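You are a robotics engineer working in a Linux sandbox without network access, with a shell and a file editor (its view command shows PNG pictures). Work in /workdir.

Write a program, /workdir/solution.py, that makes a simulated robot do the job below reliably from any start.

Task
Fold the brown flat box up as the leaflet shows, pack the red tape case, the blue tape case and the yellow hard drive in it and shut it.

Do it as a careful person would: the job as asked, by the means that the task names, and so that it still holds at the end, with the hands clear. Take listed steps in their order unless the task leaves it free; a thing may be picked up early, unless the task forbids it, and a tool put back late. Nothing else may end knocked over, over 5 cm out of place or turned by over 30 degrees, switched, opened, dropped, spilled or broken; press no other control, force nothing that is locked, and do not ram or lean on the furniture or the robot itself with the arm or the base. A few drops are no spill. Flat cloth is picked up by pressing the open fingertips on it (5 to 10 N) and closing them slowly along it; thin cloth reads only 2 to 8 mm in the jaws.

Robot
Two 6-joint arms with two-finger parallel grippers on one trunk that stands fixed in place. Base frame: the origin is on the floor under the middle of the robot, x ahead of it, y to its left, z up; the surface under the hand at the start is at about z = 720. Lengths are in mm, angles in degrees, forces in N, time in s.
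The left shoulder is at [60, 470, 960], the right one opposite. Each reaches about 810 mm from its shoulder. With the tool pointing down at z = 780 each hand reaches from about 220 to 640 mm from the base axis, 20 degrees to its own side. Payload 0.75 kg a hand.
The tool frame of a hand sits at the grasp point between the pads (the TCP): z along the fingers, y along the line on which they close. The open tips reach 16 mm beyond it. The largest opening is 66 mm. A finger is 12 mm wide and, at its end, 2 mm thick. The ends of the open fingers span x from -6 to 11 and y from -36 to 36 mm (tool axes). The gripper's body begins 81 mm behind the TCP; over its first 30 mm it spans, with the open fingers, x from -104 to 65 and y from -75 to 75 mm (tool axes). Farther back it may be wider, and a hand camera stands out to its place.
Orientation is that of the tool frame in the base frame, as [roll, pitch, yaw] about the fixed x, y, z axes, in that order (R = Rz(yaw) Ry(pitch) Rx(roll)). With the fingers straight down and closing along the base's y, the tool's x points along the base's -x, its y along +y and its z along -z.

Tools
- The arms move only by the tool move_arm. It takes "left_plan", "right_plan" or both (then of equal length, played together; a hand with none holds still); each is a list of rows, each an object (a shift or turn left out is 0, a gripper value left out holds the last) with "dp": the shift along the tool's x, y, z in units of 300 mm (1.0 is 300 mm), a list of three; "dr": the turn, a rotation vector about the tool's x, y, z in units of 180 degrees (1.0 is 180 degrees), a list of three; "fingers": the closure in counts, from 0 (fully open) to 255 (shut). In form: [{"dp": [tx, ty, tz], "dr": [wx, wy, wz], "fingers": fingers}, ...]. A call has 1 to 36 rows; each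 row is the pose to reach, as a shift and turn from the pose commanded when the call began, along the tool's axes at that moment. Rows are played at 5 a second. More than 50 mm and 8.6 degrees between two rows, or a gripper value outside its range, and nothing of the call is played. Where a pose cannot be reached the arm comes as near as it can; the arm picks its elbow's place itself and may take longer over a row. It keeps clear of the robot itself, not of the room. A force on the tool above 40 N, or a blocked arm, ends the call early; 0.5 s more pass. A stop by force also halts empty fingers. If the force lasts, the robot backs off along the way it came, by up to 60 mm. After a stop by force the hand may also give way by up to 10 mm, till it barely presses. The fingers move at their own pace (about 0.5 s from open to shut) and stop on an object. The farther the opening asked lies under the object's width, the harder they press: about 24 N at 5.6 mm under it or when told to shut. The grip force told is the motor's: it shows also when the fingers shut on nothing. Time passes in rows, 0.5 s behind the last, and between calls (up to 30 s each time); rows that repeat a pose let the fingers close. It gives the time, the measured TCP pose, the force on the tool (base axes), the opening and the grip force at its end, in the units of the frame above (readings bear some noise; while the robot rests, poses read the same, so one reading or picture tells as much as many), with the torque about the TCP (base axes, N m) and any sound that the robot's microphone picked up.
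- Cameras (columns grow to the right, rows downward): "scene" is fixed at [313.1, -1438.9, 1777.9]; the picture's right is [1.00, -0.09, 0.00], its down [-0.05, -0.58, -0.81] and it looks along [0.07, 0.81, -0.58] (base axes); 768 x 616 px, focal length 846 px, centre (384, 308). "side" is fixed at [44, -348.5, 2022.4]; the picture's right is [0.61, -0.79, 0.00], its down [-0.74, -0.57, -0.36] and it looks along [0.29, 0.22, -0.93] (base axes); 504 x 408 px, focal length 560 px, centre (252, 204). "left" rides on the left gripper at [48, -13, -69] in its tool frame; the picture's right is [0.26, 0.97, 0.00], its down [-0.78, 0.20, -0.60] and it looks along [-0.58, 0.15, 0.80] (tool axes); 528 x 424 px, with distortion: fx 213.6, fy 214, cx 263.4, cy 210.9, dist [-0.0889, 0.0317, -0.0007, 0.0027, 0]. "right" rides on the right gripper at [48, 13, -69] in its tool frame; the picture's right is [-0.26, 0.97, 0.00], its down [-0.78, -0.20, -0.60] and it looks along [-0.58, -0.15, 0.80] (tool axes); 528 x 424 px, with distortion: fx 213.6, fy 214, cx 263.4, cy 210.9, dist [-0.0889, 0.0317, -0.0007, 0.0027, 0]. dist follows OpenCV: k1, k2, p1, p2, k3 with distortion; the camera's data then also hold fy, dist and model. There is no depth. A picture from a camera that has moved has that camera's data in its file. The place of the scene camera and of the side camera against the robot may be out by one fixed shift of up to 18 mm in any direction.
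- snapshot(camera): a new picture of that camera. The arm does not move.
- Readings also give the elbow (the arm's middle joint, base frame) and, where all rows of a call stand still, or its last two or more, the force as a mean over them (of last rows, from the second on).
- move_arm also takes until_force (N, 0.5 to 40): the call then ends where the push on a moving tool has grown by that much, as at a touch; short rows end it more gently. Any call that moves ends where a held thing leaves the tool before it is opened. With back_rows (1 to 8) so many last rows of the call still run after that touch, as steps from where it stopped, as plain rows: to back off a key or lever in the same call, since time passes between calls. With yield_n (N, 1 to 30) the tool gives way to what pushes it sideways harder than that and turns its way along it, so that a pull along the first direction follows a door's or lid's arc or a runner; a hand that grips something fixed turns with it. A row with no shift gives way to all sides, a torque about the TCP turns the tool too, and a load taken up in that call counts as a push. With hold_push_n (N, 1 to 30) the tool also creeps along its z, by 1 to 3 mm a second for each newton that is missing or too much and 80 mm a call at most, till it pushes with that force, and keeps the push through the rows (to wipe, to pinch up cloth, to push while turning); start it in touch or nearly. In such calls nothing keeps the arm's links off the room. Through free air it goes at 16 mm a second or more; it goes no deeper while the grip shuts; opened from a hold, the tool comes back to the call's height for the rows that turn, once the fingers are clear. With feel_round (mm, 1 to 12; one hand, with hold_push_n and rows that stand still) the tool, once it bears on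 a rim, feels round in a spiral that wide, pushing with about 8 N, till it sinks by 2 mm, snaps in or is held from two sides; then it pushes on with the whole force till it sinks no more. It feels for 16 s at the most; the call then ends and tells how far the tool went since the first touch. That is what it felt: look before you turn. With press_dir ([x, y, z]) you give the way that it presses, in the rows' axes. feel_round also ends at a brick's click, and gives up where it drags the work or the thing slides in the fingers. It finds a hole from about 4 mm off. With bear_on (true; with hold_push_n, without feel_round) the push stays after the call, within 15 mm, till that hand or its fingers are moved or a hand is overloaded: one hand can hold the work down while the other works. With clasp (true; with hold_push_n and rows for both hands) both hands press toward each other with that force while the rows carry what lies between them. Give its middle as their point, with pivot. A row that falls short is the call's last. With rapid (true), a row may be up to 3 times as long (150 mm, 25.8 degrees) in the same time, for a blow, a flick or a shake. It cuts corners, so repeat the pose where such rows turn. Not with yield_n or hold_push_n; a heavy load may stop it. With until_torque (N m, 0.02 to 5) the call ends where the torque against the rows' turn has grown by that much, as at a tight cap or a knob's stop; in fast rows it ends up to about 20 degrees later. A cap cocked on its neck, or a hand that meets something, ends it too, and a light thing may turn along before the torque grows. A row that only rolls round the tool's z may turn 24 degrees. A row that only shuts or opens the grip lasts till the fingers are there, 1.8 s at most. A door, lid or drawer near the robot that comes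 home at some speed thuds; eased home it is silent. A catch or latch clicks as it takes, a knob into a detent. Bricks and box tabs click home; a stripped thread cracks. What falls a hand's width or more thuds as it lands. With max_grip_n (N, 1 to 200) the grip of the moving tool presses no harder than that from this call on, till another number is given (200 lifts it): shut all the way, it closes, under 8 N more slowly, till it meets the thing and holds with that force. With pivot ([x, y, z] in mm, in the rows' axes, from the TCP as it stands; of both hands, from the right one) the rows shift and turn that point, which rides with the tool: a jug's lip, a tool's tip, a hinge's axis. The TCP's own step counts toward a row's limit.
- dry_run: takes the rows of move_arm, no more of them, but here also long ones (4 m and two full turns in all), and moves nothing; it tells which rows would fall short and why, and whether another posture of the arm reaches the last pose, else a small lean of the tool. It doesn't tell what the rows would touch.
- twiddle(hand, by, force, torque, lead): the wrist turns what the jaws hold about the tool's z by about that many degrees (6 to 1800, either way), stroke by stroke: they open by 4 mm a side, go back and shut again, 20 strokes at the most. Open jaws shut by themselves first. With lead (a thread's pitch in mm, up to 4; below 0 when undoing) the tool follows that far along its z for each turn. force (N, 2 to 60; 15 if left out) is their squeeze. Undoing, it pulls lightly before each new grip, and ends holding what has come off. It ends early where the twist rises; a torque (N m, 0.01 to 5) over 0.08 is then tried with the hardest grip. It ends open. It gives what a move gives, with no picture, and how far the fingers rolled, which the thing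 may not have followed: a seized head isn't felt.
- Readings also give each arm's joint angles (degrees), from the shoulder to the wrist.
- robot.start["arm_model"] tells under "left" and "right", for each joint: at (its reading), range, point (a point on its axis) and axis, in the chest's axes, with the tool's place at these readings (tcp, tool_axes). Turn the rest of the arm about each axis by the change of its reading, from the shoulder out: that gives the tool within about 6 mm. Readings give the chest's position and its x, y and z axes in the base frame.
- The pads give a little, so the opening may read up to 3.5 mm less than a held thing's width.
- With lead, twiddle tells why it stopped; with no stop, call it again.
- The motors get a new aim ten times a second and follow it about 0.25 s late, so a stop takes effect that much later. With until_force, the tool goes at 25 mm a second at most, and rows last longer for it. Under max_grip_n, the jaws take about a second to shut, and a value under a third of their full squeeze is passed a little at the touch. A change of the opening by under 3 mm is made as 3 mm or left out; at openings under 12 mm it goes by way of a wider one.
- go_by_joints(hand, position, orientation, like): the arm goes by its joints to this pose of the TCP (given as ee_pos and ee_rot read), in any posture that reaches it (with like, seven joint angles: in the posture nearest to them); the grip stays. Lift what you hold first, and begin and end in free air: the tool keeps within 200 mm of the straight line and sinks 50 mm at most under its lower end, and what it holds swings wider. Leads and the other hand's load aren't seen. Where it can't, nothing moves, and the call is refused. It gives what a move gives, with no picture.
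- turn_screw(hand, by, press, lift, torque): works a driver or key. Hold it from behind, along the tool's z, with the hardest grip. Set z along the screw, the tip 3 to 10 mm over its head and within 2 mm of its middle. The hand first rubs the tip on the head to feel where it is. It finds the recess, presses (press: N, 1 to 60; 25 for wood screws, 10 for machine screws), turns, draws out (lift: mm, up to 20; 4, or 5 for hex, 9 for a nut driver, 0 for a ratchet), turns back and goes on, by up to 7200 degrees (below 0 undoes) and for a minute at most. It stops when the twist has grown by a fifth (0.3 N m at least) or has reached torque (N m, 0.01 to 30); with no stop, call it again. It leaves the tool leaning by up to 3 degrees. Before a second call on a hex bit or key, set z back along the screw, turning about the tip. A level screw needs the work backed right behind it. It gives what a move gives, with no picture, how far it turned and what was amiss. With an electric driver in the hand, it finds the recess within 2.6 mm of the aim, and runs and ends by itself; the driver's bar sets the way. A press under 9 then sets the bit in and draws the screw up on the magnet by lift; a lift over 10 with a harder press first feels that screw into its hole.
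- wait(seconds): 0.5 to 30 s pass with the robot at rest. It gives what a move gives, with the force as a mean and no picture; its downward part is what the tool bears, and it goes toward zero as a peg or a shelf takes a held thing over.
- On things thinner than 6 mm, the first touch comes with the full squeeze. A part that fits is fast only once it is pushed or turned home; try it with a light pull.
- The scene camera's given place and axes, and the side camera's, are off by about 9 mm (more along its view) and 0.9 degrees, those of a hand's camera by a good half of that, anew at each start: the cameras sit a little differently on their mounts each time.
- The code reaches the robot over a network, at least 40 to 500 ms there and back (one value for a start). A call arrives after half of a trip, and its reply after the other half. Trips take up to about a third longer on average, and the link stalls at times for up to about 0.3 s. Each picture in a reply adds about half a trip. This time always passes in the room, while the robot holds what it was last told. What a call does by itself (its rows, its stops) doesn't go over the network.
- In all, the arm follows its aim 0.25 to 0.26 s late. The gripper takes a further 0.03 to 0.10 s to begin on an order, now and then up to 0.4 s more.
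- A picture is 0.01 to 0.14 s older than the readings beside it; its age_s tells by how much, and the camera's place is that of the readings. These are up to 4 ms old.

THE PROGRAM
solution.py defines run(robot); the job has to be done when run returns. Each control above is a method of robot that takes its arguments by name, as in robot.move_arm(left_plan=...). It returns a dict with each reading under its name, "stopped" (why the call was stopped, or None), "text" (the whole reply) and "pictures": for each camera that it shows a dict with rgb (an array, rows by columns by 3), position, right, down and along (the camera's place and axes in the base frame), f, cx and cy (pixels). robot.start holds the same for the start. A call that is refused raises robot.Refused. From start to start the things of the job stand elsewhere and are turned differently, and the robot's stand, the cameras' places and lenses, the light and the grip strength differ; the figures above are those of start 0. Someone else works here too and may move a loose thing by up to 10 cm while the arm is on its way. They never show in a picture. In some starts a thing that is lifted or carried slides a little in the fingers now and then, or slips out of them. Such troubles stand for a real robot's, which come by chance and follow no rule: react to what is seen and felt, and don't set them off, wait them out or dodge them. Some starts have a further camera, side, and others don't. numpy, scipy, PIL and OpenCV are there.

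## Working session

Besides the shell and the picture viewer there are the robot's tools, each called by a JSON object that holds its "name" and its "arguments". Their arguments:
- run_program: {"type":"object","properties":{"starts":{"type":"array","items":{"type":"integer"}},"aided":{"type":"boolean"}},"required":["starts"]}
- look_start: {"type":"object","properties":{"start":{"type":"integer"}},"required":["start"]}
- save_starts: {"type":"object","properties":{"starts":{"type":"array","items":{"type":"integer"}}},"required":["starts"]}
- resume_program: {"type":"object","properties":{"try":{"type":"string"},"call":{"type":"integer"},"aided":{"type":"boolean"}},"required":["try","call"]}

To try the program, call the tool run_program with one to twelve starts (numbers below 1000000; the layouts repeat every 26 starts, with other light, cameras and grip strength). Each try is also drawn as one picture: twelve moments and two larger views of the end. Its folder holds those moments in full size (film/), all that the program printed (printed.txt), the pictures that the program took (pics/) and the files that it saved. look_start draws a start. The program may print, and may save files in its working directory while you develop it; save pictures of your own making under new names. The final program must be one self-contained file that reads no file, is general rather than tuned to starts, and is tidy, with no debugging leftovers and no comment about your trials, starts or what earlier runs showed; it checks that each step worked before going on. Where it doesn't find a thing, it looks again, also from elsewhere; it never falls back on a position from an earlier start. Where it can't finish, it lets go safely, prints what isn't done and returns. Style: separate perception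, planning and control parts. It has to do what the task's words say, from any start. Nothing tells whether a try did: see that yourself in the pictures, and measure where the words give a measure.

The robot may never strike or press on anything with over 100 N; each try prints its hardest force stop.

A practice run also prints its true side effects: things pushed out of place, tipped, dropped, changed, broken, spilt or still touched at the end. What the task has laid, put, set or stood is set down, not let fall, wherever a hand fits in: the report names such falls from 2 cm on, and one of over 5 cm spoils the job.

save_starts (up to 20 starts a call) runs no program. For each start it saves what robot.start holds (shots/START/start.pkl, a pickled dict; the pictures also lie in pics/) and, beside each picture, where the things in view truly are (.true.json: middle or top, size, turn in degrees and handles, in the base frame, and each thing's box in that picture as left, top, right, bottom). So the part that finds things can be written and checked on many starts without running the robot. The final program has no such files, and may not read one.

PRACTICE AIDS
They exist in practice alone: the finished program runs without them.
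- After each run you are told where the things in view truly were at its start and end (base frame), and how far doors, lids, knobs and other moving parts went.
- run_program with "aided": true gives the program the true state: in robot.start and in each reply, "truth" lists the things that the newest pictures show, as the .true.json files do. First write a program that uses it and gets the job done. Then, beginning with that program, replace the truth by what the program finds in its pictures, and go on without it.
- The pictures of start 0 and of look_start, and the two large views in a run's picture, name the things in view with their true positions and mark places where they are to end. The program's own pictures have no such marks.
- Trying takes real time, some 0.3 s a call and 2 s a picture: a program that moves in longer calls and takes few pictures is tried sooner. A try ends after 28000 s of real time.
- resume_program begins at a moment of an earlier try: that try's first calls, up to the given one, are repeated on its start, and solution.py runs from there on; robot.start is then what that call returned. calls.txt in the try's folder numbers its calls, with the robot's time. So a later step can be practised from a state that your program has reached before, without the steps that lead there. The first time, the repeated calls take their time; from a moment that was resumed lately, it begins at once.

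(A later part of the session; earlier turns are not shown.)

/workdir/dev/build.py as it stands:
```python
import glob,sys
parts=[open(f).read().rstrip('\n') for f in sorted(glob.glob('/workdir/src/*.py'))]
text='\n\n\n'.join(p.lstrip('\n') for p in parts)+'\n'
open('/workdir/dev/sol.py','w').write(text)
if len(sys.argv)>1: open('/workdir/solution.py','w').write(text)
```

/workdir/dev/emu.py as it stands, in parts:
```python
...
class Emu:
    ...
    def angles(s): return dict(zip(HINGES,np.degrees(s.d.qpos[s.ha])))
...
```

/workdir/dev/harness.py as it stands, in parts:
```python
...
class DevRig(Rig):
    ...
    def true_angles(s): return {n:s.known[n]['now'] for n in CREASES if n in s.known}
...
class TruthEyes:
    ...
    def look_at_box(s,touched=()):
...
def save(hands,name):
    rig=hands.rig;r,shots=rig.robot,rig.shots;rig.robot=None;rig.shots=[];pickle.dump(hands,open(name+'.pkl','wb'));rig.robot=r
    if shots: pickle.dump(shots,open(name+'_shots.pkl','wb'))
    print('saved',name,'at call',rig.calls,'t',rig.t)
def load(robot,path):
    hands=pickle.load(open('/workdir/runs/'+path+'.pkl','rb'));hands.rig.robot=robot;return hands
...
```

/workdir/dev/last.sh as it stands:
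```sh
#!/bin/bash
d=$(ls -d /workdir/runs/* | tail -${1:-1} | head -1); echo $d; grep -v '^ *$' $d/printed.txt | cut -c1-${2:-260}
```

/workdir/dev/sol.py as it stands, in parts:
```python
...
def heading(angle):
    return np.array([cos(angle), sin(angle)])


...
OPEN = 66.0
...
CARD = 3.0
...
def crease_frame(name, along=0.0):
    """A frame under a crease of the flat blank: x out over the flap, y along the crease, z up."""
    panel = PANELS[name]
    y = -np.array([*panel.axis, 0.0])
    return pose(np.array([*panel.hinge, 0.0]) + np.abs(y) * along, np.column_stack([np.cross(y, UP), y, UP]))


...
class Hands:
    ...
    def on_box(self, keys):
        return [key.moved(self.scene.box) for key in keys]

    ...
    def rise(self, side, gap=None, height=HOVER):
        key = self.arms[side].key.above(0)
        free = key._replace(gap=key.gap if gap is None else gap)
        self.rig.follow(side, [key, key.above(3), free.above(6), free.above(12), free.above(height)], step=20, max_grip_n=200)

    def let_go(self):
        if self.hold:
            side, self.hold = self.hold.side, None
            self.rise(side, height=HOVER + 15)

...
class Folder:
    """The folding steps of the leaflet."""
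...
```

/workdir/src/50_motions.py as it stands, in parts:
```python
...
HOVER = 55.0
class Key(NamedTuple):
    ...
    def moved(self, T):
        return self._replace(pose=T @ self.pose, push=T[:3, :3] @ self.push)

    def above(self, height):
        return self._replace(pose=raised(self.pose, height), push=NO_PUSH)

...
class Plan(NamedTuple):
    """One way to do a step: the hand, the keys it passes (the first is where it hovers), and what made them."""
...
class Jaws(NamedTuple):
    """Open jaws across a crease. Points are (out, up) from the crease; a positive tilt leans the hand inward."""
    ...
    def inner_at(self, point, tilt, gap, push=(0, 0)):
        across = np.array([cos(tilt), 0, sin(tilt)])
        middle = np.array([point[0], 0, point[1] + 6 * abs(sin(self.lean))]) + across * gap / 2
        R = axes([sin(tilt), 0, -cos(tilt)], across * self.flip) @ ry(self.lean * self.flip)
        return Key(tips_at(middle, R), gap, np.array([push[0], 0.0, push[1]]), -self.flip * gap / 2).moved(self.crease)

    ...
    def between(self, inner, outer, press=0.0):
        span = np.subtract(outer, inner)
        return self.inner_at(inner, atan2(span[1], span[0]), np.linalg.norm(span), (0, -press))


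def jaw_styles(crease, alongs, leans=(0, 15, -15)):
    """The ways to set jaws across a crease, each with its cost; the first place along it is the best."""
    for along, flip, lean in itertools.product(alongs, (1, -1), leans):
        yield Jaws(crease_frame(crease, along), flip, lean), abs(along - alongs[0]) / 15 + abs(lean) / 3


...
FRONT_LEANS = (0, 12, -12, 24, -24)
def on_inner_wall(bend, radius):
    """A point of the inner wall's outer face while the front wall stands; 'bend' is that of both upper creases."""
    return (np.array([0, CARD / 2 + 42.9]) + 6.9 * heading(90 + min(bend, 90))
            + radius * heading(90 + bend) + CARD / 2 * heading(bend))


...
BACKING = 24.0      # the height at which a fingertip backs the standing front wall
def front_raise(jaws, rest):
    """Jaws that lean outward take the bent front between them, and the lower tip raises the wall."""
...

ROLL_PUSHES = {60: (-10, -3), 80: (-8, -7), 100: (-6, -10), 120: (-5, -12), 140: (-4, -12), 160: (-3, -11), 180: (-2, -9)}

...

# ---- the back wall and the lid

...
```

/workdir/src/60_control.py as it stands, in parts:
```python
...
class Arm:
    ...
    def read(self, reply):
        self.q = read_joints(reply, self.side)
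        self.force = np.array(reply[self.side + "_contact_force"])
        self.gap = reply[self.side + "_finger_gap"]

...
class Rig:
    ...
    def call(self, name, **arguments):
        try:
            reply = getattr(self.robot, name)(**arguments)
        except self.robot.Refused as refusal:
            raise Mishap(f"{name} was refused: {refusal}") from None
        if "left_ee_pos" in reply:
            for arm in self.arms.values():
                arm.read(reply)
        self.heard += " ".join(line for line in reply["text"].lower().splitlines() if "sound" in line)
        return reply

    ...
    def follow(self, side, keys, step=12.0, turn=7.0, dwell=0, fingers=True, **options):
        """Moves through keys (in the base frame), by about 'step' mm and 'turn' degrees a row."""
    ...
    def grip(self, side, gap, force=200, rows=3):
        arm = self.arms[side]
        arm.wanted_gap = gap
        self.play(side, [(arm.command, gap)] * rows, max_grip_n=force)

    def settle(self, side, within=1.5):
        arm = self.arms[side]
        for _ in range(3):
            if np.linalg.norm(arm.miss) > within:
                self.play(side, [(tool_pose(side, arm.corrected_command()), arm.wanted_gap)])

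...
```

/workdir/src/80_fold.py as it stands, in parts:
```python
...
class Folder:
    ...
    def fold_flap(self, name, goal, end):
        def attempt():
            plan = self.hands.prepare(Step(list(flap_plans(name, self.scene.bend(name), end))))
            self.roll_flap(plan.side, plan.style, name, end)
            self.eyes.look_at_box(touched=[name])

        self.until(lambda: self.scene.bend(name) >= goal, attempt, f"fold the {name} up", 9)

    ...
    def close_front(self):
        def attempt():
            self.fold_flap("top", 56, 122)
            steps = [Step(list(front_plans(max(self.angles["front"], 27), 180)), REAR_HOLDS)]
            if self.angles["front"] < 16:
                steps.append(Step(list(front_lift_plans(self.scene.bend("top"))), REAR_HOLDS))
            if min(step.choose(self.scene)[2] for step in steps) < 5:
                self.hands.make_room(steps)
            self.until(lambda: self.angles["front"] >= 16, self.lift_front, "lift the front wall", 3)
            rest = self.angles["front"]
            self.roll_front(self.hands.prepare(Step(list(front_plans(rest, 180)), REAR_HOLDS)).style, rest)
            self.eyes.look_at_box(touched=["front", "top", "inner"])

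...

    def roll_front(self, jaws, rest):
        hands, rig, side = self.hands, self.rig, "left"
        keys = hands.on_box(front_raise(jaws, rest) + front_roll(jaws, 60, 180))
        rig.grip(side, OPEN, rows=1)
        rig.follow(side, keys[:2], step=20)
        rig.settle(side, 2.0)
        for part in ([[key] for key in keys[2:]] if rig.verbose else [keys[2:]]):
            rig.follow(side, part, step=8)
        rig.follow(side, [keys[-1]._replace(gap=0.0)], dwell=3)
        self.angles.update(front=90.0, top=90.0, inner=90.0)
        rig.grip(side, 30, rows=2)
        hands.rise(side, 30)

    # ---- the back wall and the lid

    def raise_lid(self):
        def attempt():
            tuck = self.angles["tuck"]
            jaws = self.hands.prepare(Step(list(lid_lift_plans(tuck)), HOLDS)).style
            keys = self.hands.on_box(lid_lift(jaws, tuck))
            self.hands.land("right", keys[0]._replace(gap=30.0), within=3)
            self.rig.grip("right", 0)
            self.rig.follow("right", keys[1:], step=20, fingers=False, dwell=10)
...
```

{"name": "run_program", "arguments": {"starts": [0,5,9,13], "aided": true}}

```text
start 0: the program ran to its end; ended at 33 s after 2 calls; force stops 0; side effects: none; picture: runs/038_start0/film.png
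truly, at the start (base frame, mm): brown flat box middle [446.0, -185.0, 721.0], turned 179.0 degrees; red tape case middle [406.0, 112.0, 740.0], turned 160.0 degrees; brown flat box inside top [446.0, -187.0, 723.0], turned 179.0 degrees; blue tape case middle [435.0, 192.0, 740.0], turned 160.0 degrees; yellow hard drive middle [465.0, 272.0, 740.0], turned 160.0 degrees; small work board middle [435.0, 192.0, 726.0], turned 160.0 degrees; brown flat box inner wall middle [447.0, -38.0, 721.0], turned to 0.0 degrees (shut 90.0, open 0.0); brown flat box wall top middle [447.0, -62.0, 721.0], turned to -0.0 degrees (shut 90.0, open 0.0); brown flat box right side middle [322.0, -184.0, 721.0], turned to 0.0 degrees (shut 90.0, open 0.0); brown flat box front wall middle [447.0, -87.0, 721.0], turned to -0.0 degrees (shut 90.0, open 0.0); brown flat box right front ear middle [324.0, -84.0, 721.0], turned to -0.0 degrees (shut 90.0, open 0.0); brown flat box right back ear middle [322.0, -282.0, 721.0], turned to 0.0 degrees (shut 90.0, open 0.0); brown flat box back wall middle [445.0, -284.0, 721.0], turned to -0.0 degrees (shut 90.0, open 0.0); brown flat box left front ear middle [570.0, -86.0, 721.0], turned to -0.0 degrees (shut 90.0, open 0.0); brown flat box right lid wing middle [330.0, -378.0, 721.0], turned to 0.0 degrees (shut 90.0, open 0.0); brown flat box left side middle [569.0, -187.0, 721.0], turned to 0.0 degrees (shut 90.0, open 0.0)
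truly, at the end (base frame, mm): brown flat box middle [446.0, -185.0, 721.0], turned 179.0 degrees; red tape case middle [406.0, 112.0, 740.0], turned 160.0 degrees; brown flat box inside top [446.0, -187.0, 723.0], turned 179.0 degrees; blue tape case middle [435.0, 192.0, 740.0], turned 160.0 degrees; yellow hard drive middle [465.0, 272.0, 740.0], turned 160.0 degrees; small work board middle [435.0, 192.0, 726.0], turned 160.0 degrees; brown flat box inner wall middle [447.0, -38.0, 721.0], turned to 0.0 degrees (shut 90.0, open 0.0); brown flat box wall top middle [447.0, -62.0, 721.0], turned to -0.0 degrees (shut 90.0, open 0.0); brown flat box right side middle [322.0, -184.0, 721.0], turned to 0.0 degrees (shut 90.0, open 0.0); brown flat box front wall middle [447.0, -87.0, 721.0], turned to -0.0 degrees (shut 90.0, open 0.0); brown flat box right front ear middle [324.0, -84.0, 721.0], turned to -0.0 degrees (shut 90.0, open 0.0); brown flat box right back ear middle [322.0, -282.0, 721.0], turned to 0.0 degrees (shut 90.0, open 0.0); brown flat box left front ear middle [570.0, -86.0, 721.0], turned to -0.0 degrees (shut 90.0, open 0.0); brown flat box back wall middle [445.0, -284.0, 721.0], turned to -0.0 degrees (shut 90.0, open 0.0); brown flat box right lid wing middle [330.0, -378.0, 721.0], turned to 0.0 degrees (shut 90.0, open 0.0); brown flat box left side middle [569.0, -187.0, 721.0], turned to 0.0 degrees (shut 90.0, open 0.0)
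truly, parts that move: brown flat box inner wall turns from 90 (shut) to 0 (open) degrees: 0 at the start, 0 to 0 on the way, 0 at the end; brown flat box wall top turns from 90 (shut) to 0 (open) degrees: -0 at the start, -0 to -0 on the way, -0 at the end; brown flat box right side turns from 90 (shut) to 0 (open) degrees: 0 at the start, 0 to 0 on the way, 0 at the end; brown flat box front wall turns from 90 (shut) to 0 (open) degrees: -0 at the start, -0 to -0 on the way, -0 at the end; brown flat box right front ear turns from 90 (shut) to 0 (open) degrees: -0 at the start, -0 to -0 on the way, -0 at the end; brown flat box right back ear turns from 90 (shut) to 0 (open) degrees: 0 at the start, 0 to 0 on the way, 0 at the end; brown flat box back wall turns from 90 (shut) to 0 (open) degrees: -0 at the start, -0 to -0 on the way, -0 at the end; brown flat box left front ear turns from 90 (shut) to 0 (open) degrees: -0 at the start, -0 to -0 on the way, -0 at the end
grip 18.5 19.4 0.0
clock 934.9400131702423 946.7737641334534

start 5: the program ran to its end; ended at 33 s after 2 calls; force stops 0; side effects: none; picture: runs/038_start5/film.png
truly, at the start (base frame, mm): brown flat box middle [481.0, -235.0, 721.0], turned 154.0 degrees; red tape case middle [437.0, 91.0, 740.0], turned -158.0 degrees; brown flat box inside top [481.0, -236.0, 723.0], turned 154.0 degrees; blue tape case middle [405.0, 170.0, 740.0], turned -158.0 degrees; yellow hard drive middle [373.0, 248.0, 740.0], turned -158.0 degrees; brown flat box right front ear middle [415.0, -91.0, 721.0], turned to -0.0 degrees (shut 90.0, open 0.0); brown flat box right side middle [371.0, -181.0, 721.0], turned to 0.0 degrees (shut 90.0, open 0.0); brown flat box front wall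 middle [524.0, -147.0, 721.0], turned to -0.0 degrees (shut 90.0, open 0.0); brown flat box wall top middle [535.0, -124.0, 721.0], turned to -0.0 degrees (shut 90.0, open 0.0); brown flat box right back ear middle [328.0, -269.0, 721.0], turned to 0.0 degrees (shut 90.0, open 0.0); brown flat box inner wall middle [546.0, -102.0, 721.0], turned to 0.0 degrees (shut 90.0, open 0.0); brown flat box back wall middle [438.0, -323.0, 721.0], turned to -0.0 degrees (shut 90.0, open 0.0); small work board middle [405.0, 170.0, 726.0], turned -158.0 degrees; brown flat box right lid wing middle [295.0, -360.0, 721.0], turned to 0.0 degrees (shut 90.0, open 0.0); brown flat box left front ear middle [636.0, -198.0, 721.0], turned to -0.0 degrees (shut 90.0, open 0.0); brown flat box left side middle [592.0, -289.0, 721.0], turned to 0.0 degrees (shut 90.0, open 0.0)
truly, at the end (base frame, mm): brown flat box middle [481.0, -235.0, 721.0], turned 154.0 degrees; red tape case middle [437.0, 91.0, 740.0], turned -158.0 degrees; brown flat box inside top [481.0, -236.0, 723.0], turned 154.0 degrees; blue tape case middle [405.0, 170.0, 740.0], turned -158.0 degrees; yellow hard drive middle [373.0, 248.0, 740.0], turned -158.0 degrees; brown flat box right front ear middle [415.0, -91.0, 721.0], turned to -0.0 degrees (shut 90.0, open 0.0); brown flat box right side middle [371.0, -181.0, 721.0], turned to 0.0 degrees (shut 90.0, open 0.0); brown flat box front wall middle [524.0, -147.0, 721.0], turned to -0.0 degrees (shut 90.0, open 0.0); brown flat box wall top middle [535.0, -124.0, 721.0], turned to -0.0 degrees (shut 90.0, open 0.0); brown flat box right back ear middle [328.0, -269.0, 721.0], turned to 0.0 degrees (shut 90.0, open 0.0); brown flat box inner wall middle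 [546.0, -102.0, 721.0], turned to 0.0 degrees (shut 90.0, open 0.0); brown flat box back wall middle [438.0, -323.0, 721.0], turned to -0.0 degrees (shut 90.0, open 0.0); small work board middle [405.0, 170.0, 726.0], turned -158.0 degrees; brown flat box right lid wing middle [295.0, -360.0, 721.0], turned to 0.0 degrees (shut 90.0, open 0.0); brown flat box left front ear middle [636.0, -198.0, 721.0], turned to -0.0 degrees (shut 90.0, open 0.0); brown flat box left side middle [592.0, -289.0, 721.0], turned to 0.0 degrees (shut 90.0, open 0.0)
truly, parts that move: brown flat box right front ear turns from 90 (shut) to 0 (open) degrees: -0 at the start, -0 to -0 on the way, -0 at the end; brown flat box right side turns from 90 (shut) to 0 (open) degrees: 0 at the start, 0 to 0 on the way, 0 at the end; brown flat box front wall turns from 90 (shut) to 0 (open) degrees: -0 at the start, -0 to -0 on the way, -0 at the end; brown flat box wall top turns from 90 (shut) to 0 (open) degrees: -0 at the start, -0 to -0 on the way, -0 at the end; brown flat box right back ear turns from 90 (shut) to 0 (open) degrees: 0 at the start, 0 to 0 on the way, 0 at the end; brown flat box inner wall turns from 90 (shut) to 0 (open) degrees: 0 at the start, 0 to 0 on the way, 0 at the end; brown flat box back wall turns from 90 (shut) to 0 (open) degrees: -0 at the start, -0 to -0 on the way, -0 at the end; brown flat box right lid wing turns from 90 (shut) to 0 (open) degrees: 0 at the start, 0 to 0 on the way, 0 at the end
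grip 26.0 25.9 0.0
clock 934.1859622001648 945.7127737998962

start 9: the program ran to its end; ended at 33 s after 2 calls; force stops 0; side effects: none; picture: runs/038_start9/film.png
truly, at the start (base frame, mm): brown flat box middle [410.0, -17.0, 721.0], turned -171.0 degrees; red tape case middle [304.0, 240.0, 740.0], turned 142.0 degrees; brown flat box inside top [411.0, -19.0, 723.0], turned -171.0 degrees; blue tape case middle [356.0, 306.0, 740.0], turned 142.0 degrees; yellow hard drive middle [409.0, 373.0, 740.0], turned 142.0 degrees; brown flat box right side middle [289.0, -36.0, 721.0], turned to 0.0 degrees (shut 90.0, open 0.0); brown flat box right front ear middle [274.0, 64.0, 721.0], turned to -0.0 degrees (shut 90.0, open 0.0); brown flat box right back ear middle [303.0, -132.0, 721.0], turned to 0.0 degrees (shut 90.0, open 0.0); brown flat box front wall middle [396.0, 80.0, 721.0], turned to -0.0 degrees (shut 90.0, open 0.0); brown flat box back wall middle [425.0, -114.0, 721.0], turned to -0.0 degrees (shut 90.0, open 0.0); brown flat box wall top middle [392.0, 105.0, 721.0], turned to -0.0 degrees (shut 90.0, open 0.0); brown flat box inner wall middle [388.0, 129.0, 721.0], turned to 0.0 degrees (shut 90.0, open 0.0); brown flat box right lid wing middle [327.0, -226.0, 721.0], turned to 0.0 degrees (shut 90.0, open 0.0); brown flat box lid middle [439.0, -206.0, 721.0], turned to 0.0 degrees (shut 90.0, open 0.0); small work board middle [356.0, 306.0, 726.0], turned 142.0 degrees; brown flat box left side middle [532.0, 1.0, 721.0], turned to 0.0 degrees (shut 90.0, open 0.0)
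truly, at the end (base frame, mm): brown flat box middle [410.0, -17.0, 721.0], turned -171.0 degrees; red tape case middle [304.0, 240.0, 740.0], turned 142.0 degrees; brown flat box inside top [411.0, -19.0, 723.0], turned -171.0 degrees; blue tape case middle [356.0, 306.0, 740.0], turned 142.0 degrees; yellow hard drive middle [409.0, 373.0, 740.0], turned 142.0 degrees; brown flat box right side middle [289.0, -36.0, 721.0], turned to 0.0 degrees (shut 90.0, open 0.0); brown flat box right front ear middle [274.0, 64.0, 721.0], turned to -0.0 degrees (shut 90.0, open 0.0); brown flat box right back ear middle [303.0, -132.0, 721.0], turned to 0.0 degrees (shut 90.0, open 0.0); brown flat box front wall middle [396.0, 80.0, 721.0], turned to -0.0 degrees (shut 90.0, open 0.0); brown flat box back wall middle [425.0, -114.0, 721.0], turned to -0.0 degrees (shut 90.0, open 0.0); brown flat box wall top middle [392.0, 105.0, 721.0], turned to -0.0 degrees (shut 90.0, open 0.0); brown flat box inner wall middle [388.0, 129.0, 721.0], turned to 0.0 degrees (shut 90.0, open 0.0); brown flat box right lid wing middle [327.0, -226.0, 721.0], turned to 0.0 degrees (shut 90.0, open 0.0); brown flat box lid middle [439.0, -206.0, 721.0], turned to 0.0 degrees (shut 90.0, open 0.0); small work board middle [356.0, 306.0, 726.0], turned 142.0 degrees; brown flat box left side middle [532.0, 1.0, 721.0], turned to 0.0 degrees (shut 90.0, open 0.0)
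truly, parts that move: brown flat box right side turns from 90 (shut) to 0 (open) degrees: 0 at the start, 0 to 0 on the way, 0 at the end; brown flat box right front ear turns from 90 (shut) to 0 (open) degrees: -0 at the start, -0 to -0 on the way, -0 at the end; brown flat box right back ear turns from 90 (shut) to 0 (open) degrees: 0 at the start, 0 to 0 on the way, 0 at the end; brown flat box front wall turns from 90 (shut) to 0 (open) degrees: -0 at the start, -0 to -0 on the way, -0 at the end; brown flat box back wall turns from 90 (shut) to 0 (open) degrees: -0 at the start, -0 to -0 on the way, -0 at the end; brown flat box wall top turns from 90 (shut) to 0 (open) degrees: -0 at the start, -0 to -0 on the way, -0 at the end; brown flat box inner wall turns from 90 (shut) to 0 (open) degrees: 0 at the start, 0 to 0 on the way, 0 at the end; brown flat box right lid wing turns from 90 (shut) to 0 (open) degrees: 0 at the start, 0 to 0 on the way, 0 at the end
grip 25.2 25.9 0.0
clock 934.7819018363953 946.4142370223999

start 13: the program ran to its end; ended at 33 s after 2 calls; force stops 0; side effects: none; picture: runs/038_start13/film.png
truly, at the start (base frame, mm): brown flat box middle [444.0, -167.0, 721.0], turned -172.0 degrees; red tape case middle [473.0, 172.0, 740.0], turned 100.0 degrees; brown flat box inside top [445.0, -169.0, 723.0], turned -172.0 degrees; blue tape case middle [557.0, 186.0, 740.0], turned 100.0 degrees; yellow hard drive middle [640.0, 201.0, 740.0], turned 100.0 degrees; brown flat box right front ear middle [308.0, -86.0, 721.0], turned to -0.0 degrees (shut 90.0, open 0.0); brown flat box right side middle [322.0, -185.0, 721.0], turned to 0.0 degrees (shut 90.0, open 0.0); brown flat box front wall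 middle [430.0, -70.0, 721.0], turned to -0.0 degrees (shut 90.0, open 0.0); brown flat box wall top middle [427.0, -45.0, 721.0], turned to -0.0 degrees (shut 90.0, open 0.0); brown flat box inner wall middle [423.0, -21.0, 721.0], turned to 0.0 degrees (shut 90.0, open 0.0); small work board middle [557.0, 186.0, 726.0], turned 100.0 degrees; brown flat box right back ear middle [337.0, -282.0, 721.0], turned to 0.0 degrees (shut 90.0, open 0.0); brown flat box back wall middle [458.0, -264.0, 721.0], turned to -0.0 degrees (shut 90.0, open 0.0); brown flat box left front ear middle [552.0, -50.0, 721.0], turned to -0.0 degrees (shut 90.0, open 0.0); brown flat box left side middle [566.0, -150.0, 721.0], turned to 0.0 degrees (shut 90.0, open 0.0); brown flat box right lid wing middle [360.0, -376.0, 721.0], turned to 0.0 degrees (shut 90.0, open 0.0)
truly, at the end (base frame, mm): brown flat box middle [444.0, -167.0, 721.0], turned -172.0 degrees; red tape case middle [473.0, 172.0, 740.0], turned 100.0 degrees; brown flat box inside top [445.0, -169.0, 723.0], turned -172.0 degrees; blue tape case middle [557.0, 186.0, 740.0], turned 100.0 degrees; yellow hard drive middle [640.0, 201.0, 740.0], turned 100.0 degrees; brown flat box right front ear middle [308.0, -86.0, 721.0], turned to -0.0 degrees (shut 90.0, open 0.0); brown flat box right side middle [322.0, -185.0, 721.0], turned to 0.0 degrees (shut 90.0, open 0.0); brown flat box front wall middle [430.0, -70.0, 721.0], turned to -0.0 degrees (shut 90.0, open 0.0); brown flat box wall top middle [427.0, -45.0, 721.0], turned to -0.0 degrees (shut 90.0, open 0.0); brown flat box inner wall middle [423.0, -21.0, 721.0], turned to 0.0 degrees (shut 90.0, open 0.0); small work board middle [557.0, 186.0, 726.0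], turned 100.0 degrees; brown flat box right back ear middle [337.0, -282.0, 721.0], turned to 0.0 degrees (shut 90.0, open 0.0); brown flat box back wall middle [458.0, -264.0, 721.0], turned to -0.0 degrees (shut 90.0, open 0.0); brown flat box left front ear middle [552.0, -50.0, 721.0], turned to -0.0 degrees (shut 90.0, open 0.0); brown flat box left side middle [566.0, -150.0, 721.0], turned to 0.0 degrees (shut 90.0, open 0.0); brown flat box right lid wing middle [360.0, -376.0, 721.0], turned to 0.0 degrees (shut 90.0, open 0.0)
truly, parts that move: brown flat box right front ear turns from 90 (shut) to 0 (open) degrees: -0 at the start, -0 to -0 on the way, -0 at the end; brown flat box right side turns from 90 (shut) to 0 (open) degrees: 0 at the start, 0 to 0 on the way, 0 at the end; brown flat box front wall turns from 90 (shut) to 0 (open) degrees: -0 at the start, -0 to -0 on the way, -0 at the end; brown flat box wall top turns from 90 (shut) to 0 (open) degrees: -0 at the start, -0 to -0 on the way, -0 at the end; brown flat box inner wall turns from 90 (shut) to 0 (open) degrees: 0 at the start, 0 to 0 on the way, 0 at the end; brown flat box right back ear turns from 90 (shut) to 0 (open) degrees: 0 at the start, 0 to 0 on the way, 0 at the end; brown flat box back wall turns from 90 (shut) to 0 (open) degrees: -0 at the start, -0 to -0 on the way, -0 at the end; brown flat box left front ear turns from 90 (shut) to 0 (open) degrees: -0 at the start, -0 to -0 on the way, -0 at the end
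grip 22.5 23.2 0.0
clock 934.5272178649902 946.1042673587799
```

```bash
cd /workdir
cat > solution.py <<'E'
import sys; sys.path.insert(0,'/workdir/dev')
from harness import *
@guard
def run(robot):
    hands=load(robot,'036_start17/r140');rig=hands.rig;F=Folder(hands);S=hands.scene;arm=rig.arms['left']
    jaws=Jaws(crease_frame('front'),1,24);rig.verbose=70
    def show(tag):
        a=rig.true_angles();print('   ',tag,[a[k] for k in ('front','top','inner')],'grip',rig.last.get('left_grasp_force'),rig.heard);return arm.gap<13
    def key(z,tilt,gap,push=(0,0),out=-8):
        k=jaws.inner_at(np.array([out,z])-gap/2*heading(tilt),tilt,gap,push)._replace(at=0.)
        return k.moved(S.box)
    rig.follow('left',[key(13,0,33,(0,-6),-14),key(4,0,37,(0,-4),-16)],step=4,dwell=2);show('down')
    rig.follow('left',[key(4,0,20,(6,0),-8),key(5,0,0,(14,0),-5)],step=3,dwell=3,max_grip_n=200)
    if not show('shut'):
      for t in (-9,2,-9,2):
        rig.follow('left',[key(6,t,0,(14,0),-4)],step=4,dwell=2)
        if show('tilt %d'%t): break
    rig.follow('left',[key(3,4,0,(6,-12),-4)],step=4,dwell=2);show('seat')
    rig.grip('left',0,force=12);show('ease')
    rig.follow('left',[key(5,0,0,(0,0),-4)],step=4)
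    rig.grip('left',30,rows=2);show('open');hands.rise('left',30);hands.let_go();hands.eyes.look_at_box(['x']);show('end');save(hands,'front')
E
```

```text
(no output)
```

{"name": "resume_program", "arguments": {"try": "036_start17", "call": 444, "aided": true}}

```text
start 17: the program ran to its end; ended at 575 s after 12 calls; force stops 0; side effects: none; picture: runs/039_start17/film.png
truly, at the start (base frame, mm): brown flat box middle [400.0, -77.0, 721.0], turned -178.0 degrees; red tape case middle [481.0, 347.0, 740.0], turned 28.0 degrees; brown flat box inside top [400.0, -79.0, 723.0], turned -178.0 degrees; blue tape case middle [521.0, 272.0, 740.0], turned 28.0 degrees; yellow hard drive middle [561.0, 197.0, 740.0], turned 28.0 degrees; brown flat box right side middle [277.0, -81.0, 721.0], turned to 0.0 degrees (shut 90.0, open 0.0); brown flat box right front ear middle [274.0, 19.0, 721.0], turned to -0.0 degrees (shut 90.0, open 0.0); brown flat box right back ear middle [280.0, -178.0, 721.0], turned to 0.0 degrees (shut 90.0, open 0.0); brown flat box front wall middle [397.0, 21.0, 721.0], turned to -0.0 degrees (shut 90.0, open 0.0); brown flat box wall top middle [397.0, 46.0, 721.0], turned to -0.0 degrees (shut 90.0, open 0.0); brown flat box back wall middle [403.0, -176.0, 721.0], turned to -0.0 degrees (shut 90.0, open 0.0); brown flat box inner wall middle [396.0, 70.0, 721.0], turned to 0.0 degrees (shut 90.0, open 0.0); brown flat box right lid wing middle [293.0, -275.0, 721.0], turned to 0.0 degrees (shut 90.0, open 0.0); brown flat box lid middle [406.0, -269.0, 721.0], turned to 0.0 degrees (shut 90.0, open 0.0); brown flat box left side middle [523.0, -74.0, 721.0], turned to 0.0 degrees (shut 90.0, open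 0.0); small work board middle [521.0, 272.0, 726.0], turned 28.0 degrees
truly, at the end (base frame, mm): brown flat box middle [362.0, 59.0, 721.0], turned -152.0 degrees; red tape case middle [481.0, 347.0, 740.0], turned 28.0 degrees; brown flat box inside top [362.0, 58.0, 723.0], turned -152.0 degrees; blue tape case middle [521.0, 272.0, 740.0], turned 28.0 degrees; yellow hard drive middle [561.0, 197.0, 740.0], turned 28.0 degrees; brown flat box wall top middle [328.0, 124.0, 765.0], turned to 80.7 degrees (shut 90.0, open 0.0); brown flat box inner wall middle [329.0, 121.0, 745.0], turned to 98.2 degrees (shut 90.0, open 0.0); brown flat box front wall middle [326.0, 127.0, 743.0], turned to 89.4 degrees (shut 90.0, open 0.0); brown flat box right back ear middle [329.0, -47.0, 743.0], turned to 76.6 degrees (shut 90.0, open 0.0); brown flat box right side middle [272.0, 12.0, 743.0], turned to 90.4 degrees (shut 90.0, open 0.0); brown flat box back wall middle [407.0, -28.0, 722.0], turned to 0.1 degrees (shut 90.0, open 0.0); brown flat box left side middle [451.0, 106.0, 743.0], turned to 90.4 degrees (shut 90.0, open 0.0); brown flat box left back ear middle [468.0, 24.0, 743.0], turned to 73.6 degrees (shut 90.0, open 0.0); brown flat box lid middle [450.0, -110.0, 722.0], turned to -0.1 degrees (shut 90.0, open 0.0); brown flat box right lid wing middle [351.0, -165.0, 722.0], turned to 0.1 degrees (shut 90.0, open 0.0); brown flat box left lid wing middle [552.0, -60.0, 722.0], turned to 0.1 degrees (shut 90.0, open 0.0)
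truly, parts that move: brown flat box right side turns from 90 (shut) to 0 (open) degrees: 0 at the start, 0 to 90.4 on the way, 90.4 at the end; brown flat box right front ear turns from 90 (shut) to 0 (open) degrees: -0 at the start, -0 to 90 on the way, 89.6 at the end; brown flat box right back ear turns from 90 (shut) to 0 (open) degrees: 0 at the start, 0 to 76.6 on the way, 76.6 at the end; brown flat box front wall turns from 90 (shut) to 0 (open) degrees: -0 at the start, -0 to 90.5 on the way, 89.4 at the end; brown flat box wall top turns from 90 (shut) to 0 (open) degrees: -0 at the start, -0 to 98.3 on the way, 80.7 at the end; brown flat box back wall turns from 90 (shut) to 0 (open) degrees: -0 at the start, -0 to 0.3 on the way, 0.1 at the end; brown flat box inner wall turns from 90 (shut) to 0 (open) degrees: 0 at the start, 0 to 109.1 on the way, 98.2 at the end; brown flat box right lid wing turns from 90 (shut) to 0 (open) degrees: 0 at the start, 0 to 0.1 on the way, 0.1 at the end
```

```bash
/workdir/dev/last.sh 1 200
```

```text
/workdir/runs/039_start17
445 l9 tip [0 -61 5] miss [0 -1 -1] F [2 -9 8] gap 36 | box [365, 56] -152.0 fr=88 to=98 in=42 rs=90 rfe=90 ls=90 lfe=90
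    down [88.1, 97.7, 42.0] grip 3.2 
446 l8 tip [0 -74 6] miss [5 -9 -1] F [2 8 -5] gap 8 | box [359, 60] -151.0 to=71 in=109
    shut [89.9, 71.1, 109.1] grip 29.6 
447 l5 tip [0 -74 6] miss [4 -8 0] F [4 -11 22] gap 9 | box [359, 60] -151.0 to=77 in=104
    seat [90.5, 76.6, 103.9] grip 30.9 
TEXT 448 heard: click, click
448 l3 tip [0 -74 5] miss [4 -8 -0] F [3 -10 24] gap 9 | box [359, 60] -151.0 to=80 in=100
    ease [90.5, 80.3, 100.2] grip 13.7 
449 l2 tip [0 -74 6] miss [2 -6 -2] F [1 -5 2] gap 9 | box [361, 59] -152.0 
450 l2 tip [-3 -68 8] miss [-1 1 0] F [0 3 -2] gap 30 | box [361, 59] -152.0 
    open [89.4, 80.7, 98.2] grip 0.1 
451 l7 tip [-3 -70 63] miss [-1 -2 0] F [-0 0 -2] gap 30 | box [361, 59] -152.0 
456 look box [362, 59] -152.0 
    end [89.4, 80.7, 98.2] grip None 
saved front at call 456 t 573.5
```

```bash
cd /workdir
python3 - <<'E'
p='/workdir/src/50_motions.py';s=open(p).read()
a=s.index('ROLL_PUSHES =');b=s.index('# ---- the back wall and the lid')
s=s[:a]+'''ROLL_PUSHES = {60: (-10, -3), 80: (-8, -7), 100: (-6, -10), 120: (-5, -12), 140: (-4, -12)}


def front_roll(jaws):
    """The inner tip rolls the inner wall over, while the outer one backs the front wall."""
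    keys = []
    for bend, (out, up) in ROLL_PUSHES.items():
        key = jaws.between(on_inner_wall(bend, 27), (CARD / 2, np.interp(bend, [80, 140], [BACKING, BACKING - 3])))
        keys.append(key._replace(push=jaws.crease[:3, :3] @ [out, 0, up], at=0.0))
    return keys


class Squeeze(NamedTuple):
    """The jaws take the rolled front at its foot, and draw the tabs over the floor into their slots."""
    down: list
    shut: list
    rock: list
    seat: list

    @classmethod
    def of(cls, jaws):
        def key(middle, gap, push, tilt=0):
            return jaws.inner_at(np.subtract(middle, gap / 2 * heading(tilt)), tilt, gap, push)._replace(at=0.0)
        return cls([key((-14, 13), 33, (0, -6)), key((-16, 4), 37, (0, -4))],
                   [key((-8, 4), 20, (6, 0)), key((-5, 5), 0, (14, 0))],
                   [key((-4, 6), 0, (14, 0), -9), key((-4, 6), 0, (14, 0), 2)],
                   [key((-4, 3), 0, (4, -11), 3)])


def front_plans(rest):
    for jaws, cost in jaw_styles("front", (0,), FRONT_LEANS):
        squeeze = Squeeze.of(jaws)
        keys = front_raise(jaws, rest)[::3] + front_roll(jaws)[::2] + squeeze.down[1:] + squeeze.seat
        yield Plan("left", keys + [keys[-1].above(HOVER)], cost, jaws)


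'''+s[b:]
open(p,'w').write(s)
p='/workdir/src/80_fold.py';s=open(p).read()
s=s.replace('27), 180))','27)))').replace('front_plans(rest, 180)','front_plans(rest)')
a=s.index('    def roll_front(');b=s.index('    # ---- the back wall')
s=s[:a]+'''    def roll_front(self, jaws, rest):
        hands, rig, side = self.hands, self.rig, "left"
        keys, squeeze = hands.on_box(front_raise(jaws, rest) + front_roll(jaws)), Squeeze.of(jaws)
        rig.grip(side, OPEN, rows=1)
        rig.follow(side, keys[:2], step=20)
        rig.settle(side, 2.0)
        rig.follow(side, keys[2:], step=8)
        rig.follow(side, hands.on_box(squeeze.down), step=4, dwell=2)
        rig.heard = ""
        rig.follow(side, hands.on_box(squeeze.shut), step=3, dwell=3)
        for _ in range(4):
            if rig.arms[side].gap > 13:
                rig.follow(side, hands.on_box(squeeze.rock), step=4, dwell=2)
        rig.follow(side, hands.on_box(squeeze.seat), step=4, dwell=2)
        rig.grip(side, 0, force=12)
        self.clicked = "click" in rig.heard
        self.angles.update(front=90.0, top=85.0, inner=95.0)
        rig.follow(side, [rig.arms[side].key.above(2)])
        rig.grip(side, 30, rows=2)
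        hands.rise(side, 30)

'''+s[b:]
open(p,'w').write(s)
p='/workdir/src/60_control.py';s=open(p).read()
s=s.replace('if "sound" in line','if line.startswith("heard")');open(p,'w').write(s)
E
python3 dev/build.py; cat > solution.py <<'E'
import sys; sys.path.insert(0,'/workdir/dev')
from harness import *
@guard
def run(robot):
    hands=load(robot,'039_start17/front');rig=hands.rig;F=Folder(hands);S=hands.scene;rig.verbose=0
    F.fold_flap('right wing',74,150);F.fold_flap('left wing',74,150);save(hands,'wings')
    F.fold_flap('tuck',90,172);save(hands,'tuck')
E
```

```text
(no output)
```

{"name": "resume_program", "arguments": {"try": "039_start17", "call": 456, "aided": true}}

```text
start 17: the program ran to its end; ended at 834 s after 190 calls; force stops 1, the hardest at 40 N; side effects: none; picture: runs/040_start17/film.png
truly, at the start (base frame, mm): brown flat box middle [400.0, -77.0, 721.0], turned -178.0 degrees; red tape case middle [481.0, 347.0, 740.0], turned 28.0 degrees; brown flat box inside top [400.0, -79.0, 723.0], turned -178.0 degrees; blue tape case middle [521.0, 272.0, 740.0], turned 28.0 degrees; yellow hard drive middle [561.0, 197.0, 740.0], turned 28.0 degrees; brown flat box right side middle [277.0, -81.0, 721.0], turned to 0.0 degrees (shut 90.0, open 0.0); brown flat box right front ear middle [274.0, 19.0, 721.0], turned to -0.0 degrees (shut 90.0, open 0.0); brown flat box right back ear middle [280.0, -178.0, 721.0], turned to 0.0 degrees (shut 90.0, open 0.0); brown flat box front wall middle [397.0, 21.0, 721.0], turned to -0.0 degrees (shut 90.0, open 0.0); brown flat box wall top middle [397.0, 46.0, 721.0], turned to -0.0 degrees (shut 90.0, open 0.0); brown flat box back wall middle [403.0, -176.0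, 721.0], turned to -0.0 degrees (shut 90.0, open 0.0); brown flat box inner wall middle [396.0, 70.0, 721.0], turned to 0.0 degrees (shut 90.0, open 0.0); brown flat box right lid wing middle [293.0, -275.0, 721.0], turned to 0.0 degrees (shut 90.0, open 0.0); brown flat box lid middle [406.0, -269.0, 721.0], turned to 0.0 degrees (shut 90.0, open 0.0); brown flat box left side middle [523.0, -74.0, 721.0], turned to 0.0 degrees (shut 90.0, open 0.0); small work board middle [521.0, 272.0, 726.0], turned 28.0 degrees
truly, at the end (base frame, mm): brown flat box middle [333.0, 18.0, 722.0], turned -164.0 degrees; red tape case middle [481.0, 347.0, 740.0], turned 28.0 degrees; brown flat box inside top [334.0, 17.0, 723.0], turned -164.0 degrees; blue tape case middle [521.0, 272.0, 740.0], turned 28.0 degrees; yellow hard drive middle [561.0, 197.0, 740.0], turned 28.0 degrees; brown flat box lid flap middle [404.0, -232.0, 739.0], turned to 97.9 degrees (shut 90.0, open 0.0); brown flat box lid middle [386.0, -166.0, 721.0], turned to 0.0 degrees (shut 90.0, open 0.0); brown flat box left lid wing middle [479.0, -142.0, 738.0], turned to 92.4 degrees (shut 90.0, open 0.0); brown flat box right lid wing middle [294.0, -194.0, 738.0], turned to 95.1 degrees (shut 90.0, open 0.0); brown flat box back wall middle [360.0, -76.0, 722.0], turned to -0.0 degrees (shut 90.0, open 0.0); brown flat box left back ear middle [430.0, -37.0, 743.0], turned to 73.4 degrees (shut 90.0, open 0.0); brown flat box right back ear middle [280.0, -79.0, 743.0], turned to 76.4 degrees (shut 90.0, open 0.0); red synthesiser plug middle [541.0, -414.0, 727.0], turned -90.0 degrees; red synthesiser plug middle [541.0, -456.0, 727.0], turned -90.0 degrees; brown flat box left side middle [431.0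, 46.0, 743.0], turned to 90.5 degrees (shut 90.0, open 0.0); brown flat box right side middle [236.0, -9.0, 743.0], turned to 90.3 degrees (shut 90.0, open 0.0)
truly, parts that move: brown flat box right side turns from 90 (shut) to 0 (open) degrees: 0 at the start, 0 to 90.4 on the way, 90.3 at the end; brown flat box right front ear turns from 90 (shut) to 0 (open) degrees: -0 at the start, -0 to 90 on the way, 89.6 at the end; brown flat box right back ear turns from 90 (shut) to 0 (open) degrees: 0 at the start, 0 to 76.6 on the way, 76.4 at the end; brown flat box front wall turns from 90 (shut) to 0 (open) degrees: -0 at the start, -0 to 90.5 on the way, 89.4 at the end; brown flat box wall top turns from 90 (shut) to 0 (open) degrees: -0 at the start, -0 to 98.3 on the way, 81 at the end; brown flat box back wall turns from 90 (shut) to 0 (open) degrees: -0 at the start, -0.3 to 0.3 on the way, -0 at the end; brown flat box inner wall turns from 90 (shut) to 0 (open) degrees: 0 at the start, 0 to 109.1 on the way, 97.8 at the end; brown flat box right lid wing turns from 90 (shut) to 0 (open) degrees: 0 at the start, 0 to 160 on the way, 95.1 at the end
```

```bash
/workdir/dev/last.sh 1 200
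```

```text
/workdir/runs/040_start17
473 look box [357, 58] -153.0 
491 look box [352, 55] -154.0 rw=4
507 look box [350, 54] -154.0 rw=25
539 look box [330, 36] -164.0 rw=95
the left wing: a pose is out of the right hand's reach
TEXT 552 stopped in row 4 (right hand): the force on the tool passed its limit at 40 N (the readings are from after the stop); the commanded pose is now the measured one
fold the left wing up: the right arm was stopped: stopped in row 4 (right hand): the force on the tool passed its limit at 40 N (the readings are from after the stop); the commanded pose is now the me
575 look box [331, 35] -164.0 lw=14
TEXT 586 stopped in row 21 (right hand): the held thing left the tool; the commanded pose is now the measured one
TEXT 587 stopped in row 1 (right hand): the held thing left the tool; the commanded pose is now the measured one
596 look box [329, 32] -164.0 lw=92
saved wings at call 596 t 760.8
613 look box [331, 23] -164.0 tu=2
630 look box [333, 20] -164.0 tu=26
646 look box [333, 18] -164.0 tu=98
saved tuck at call 646 t 832.8
```

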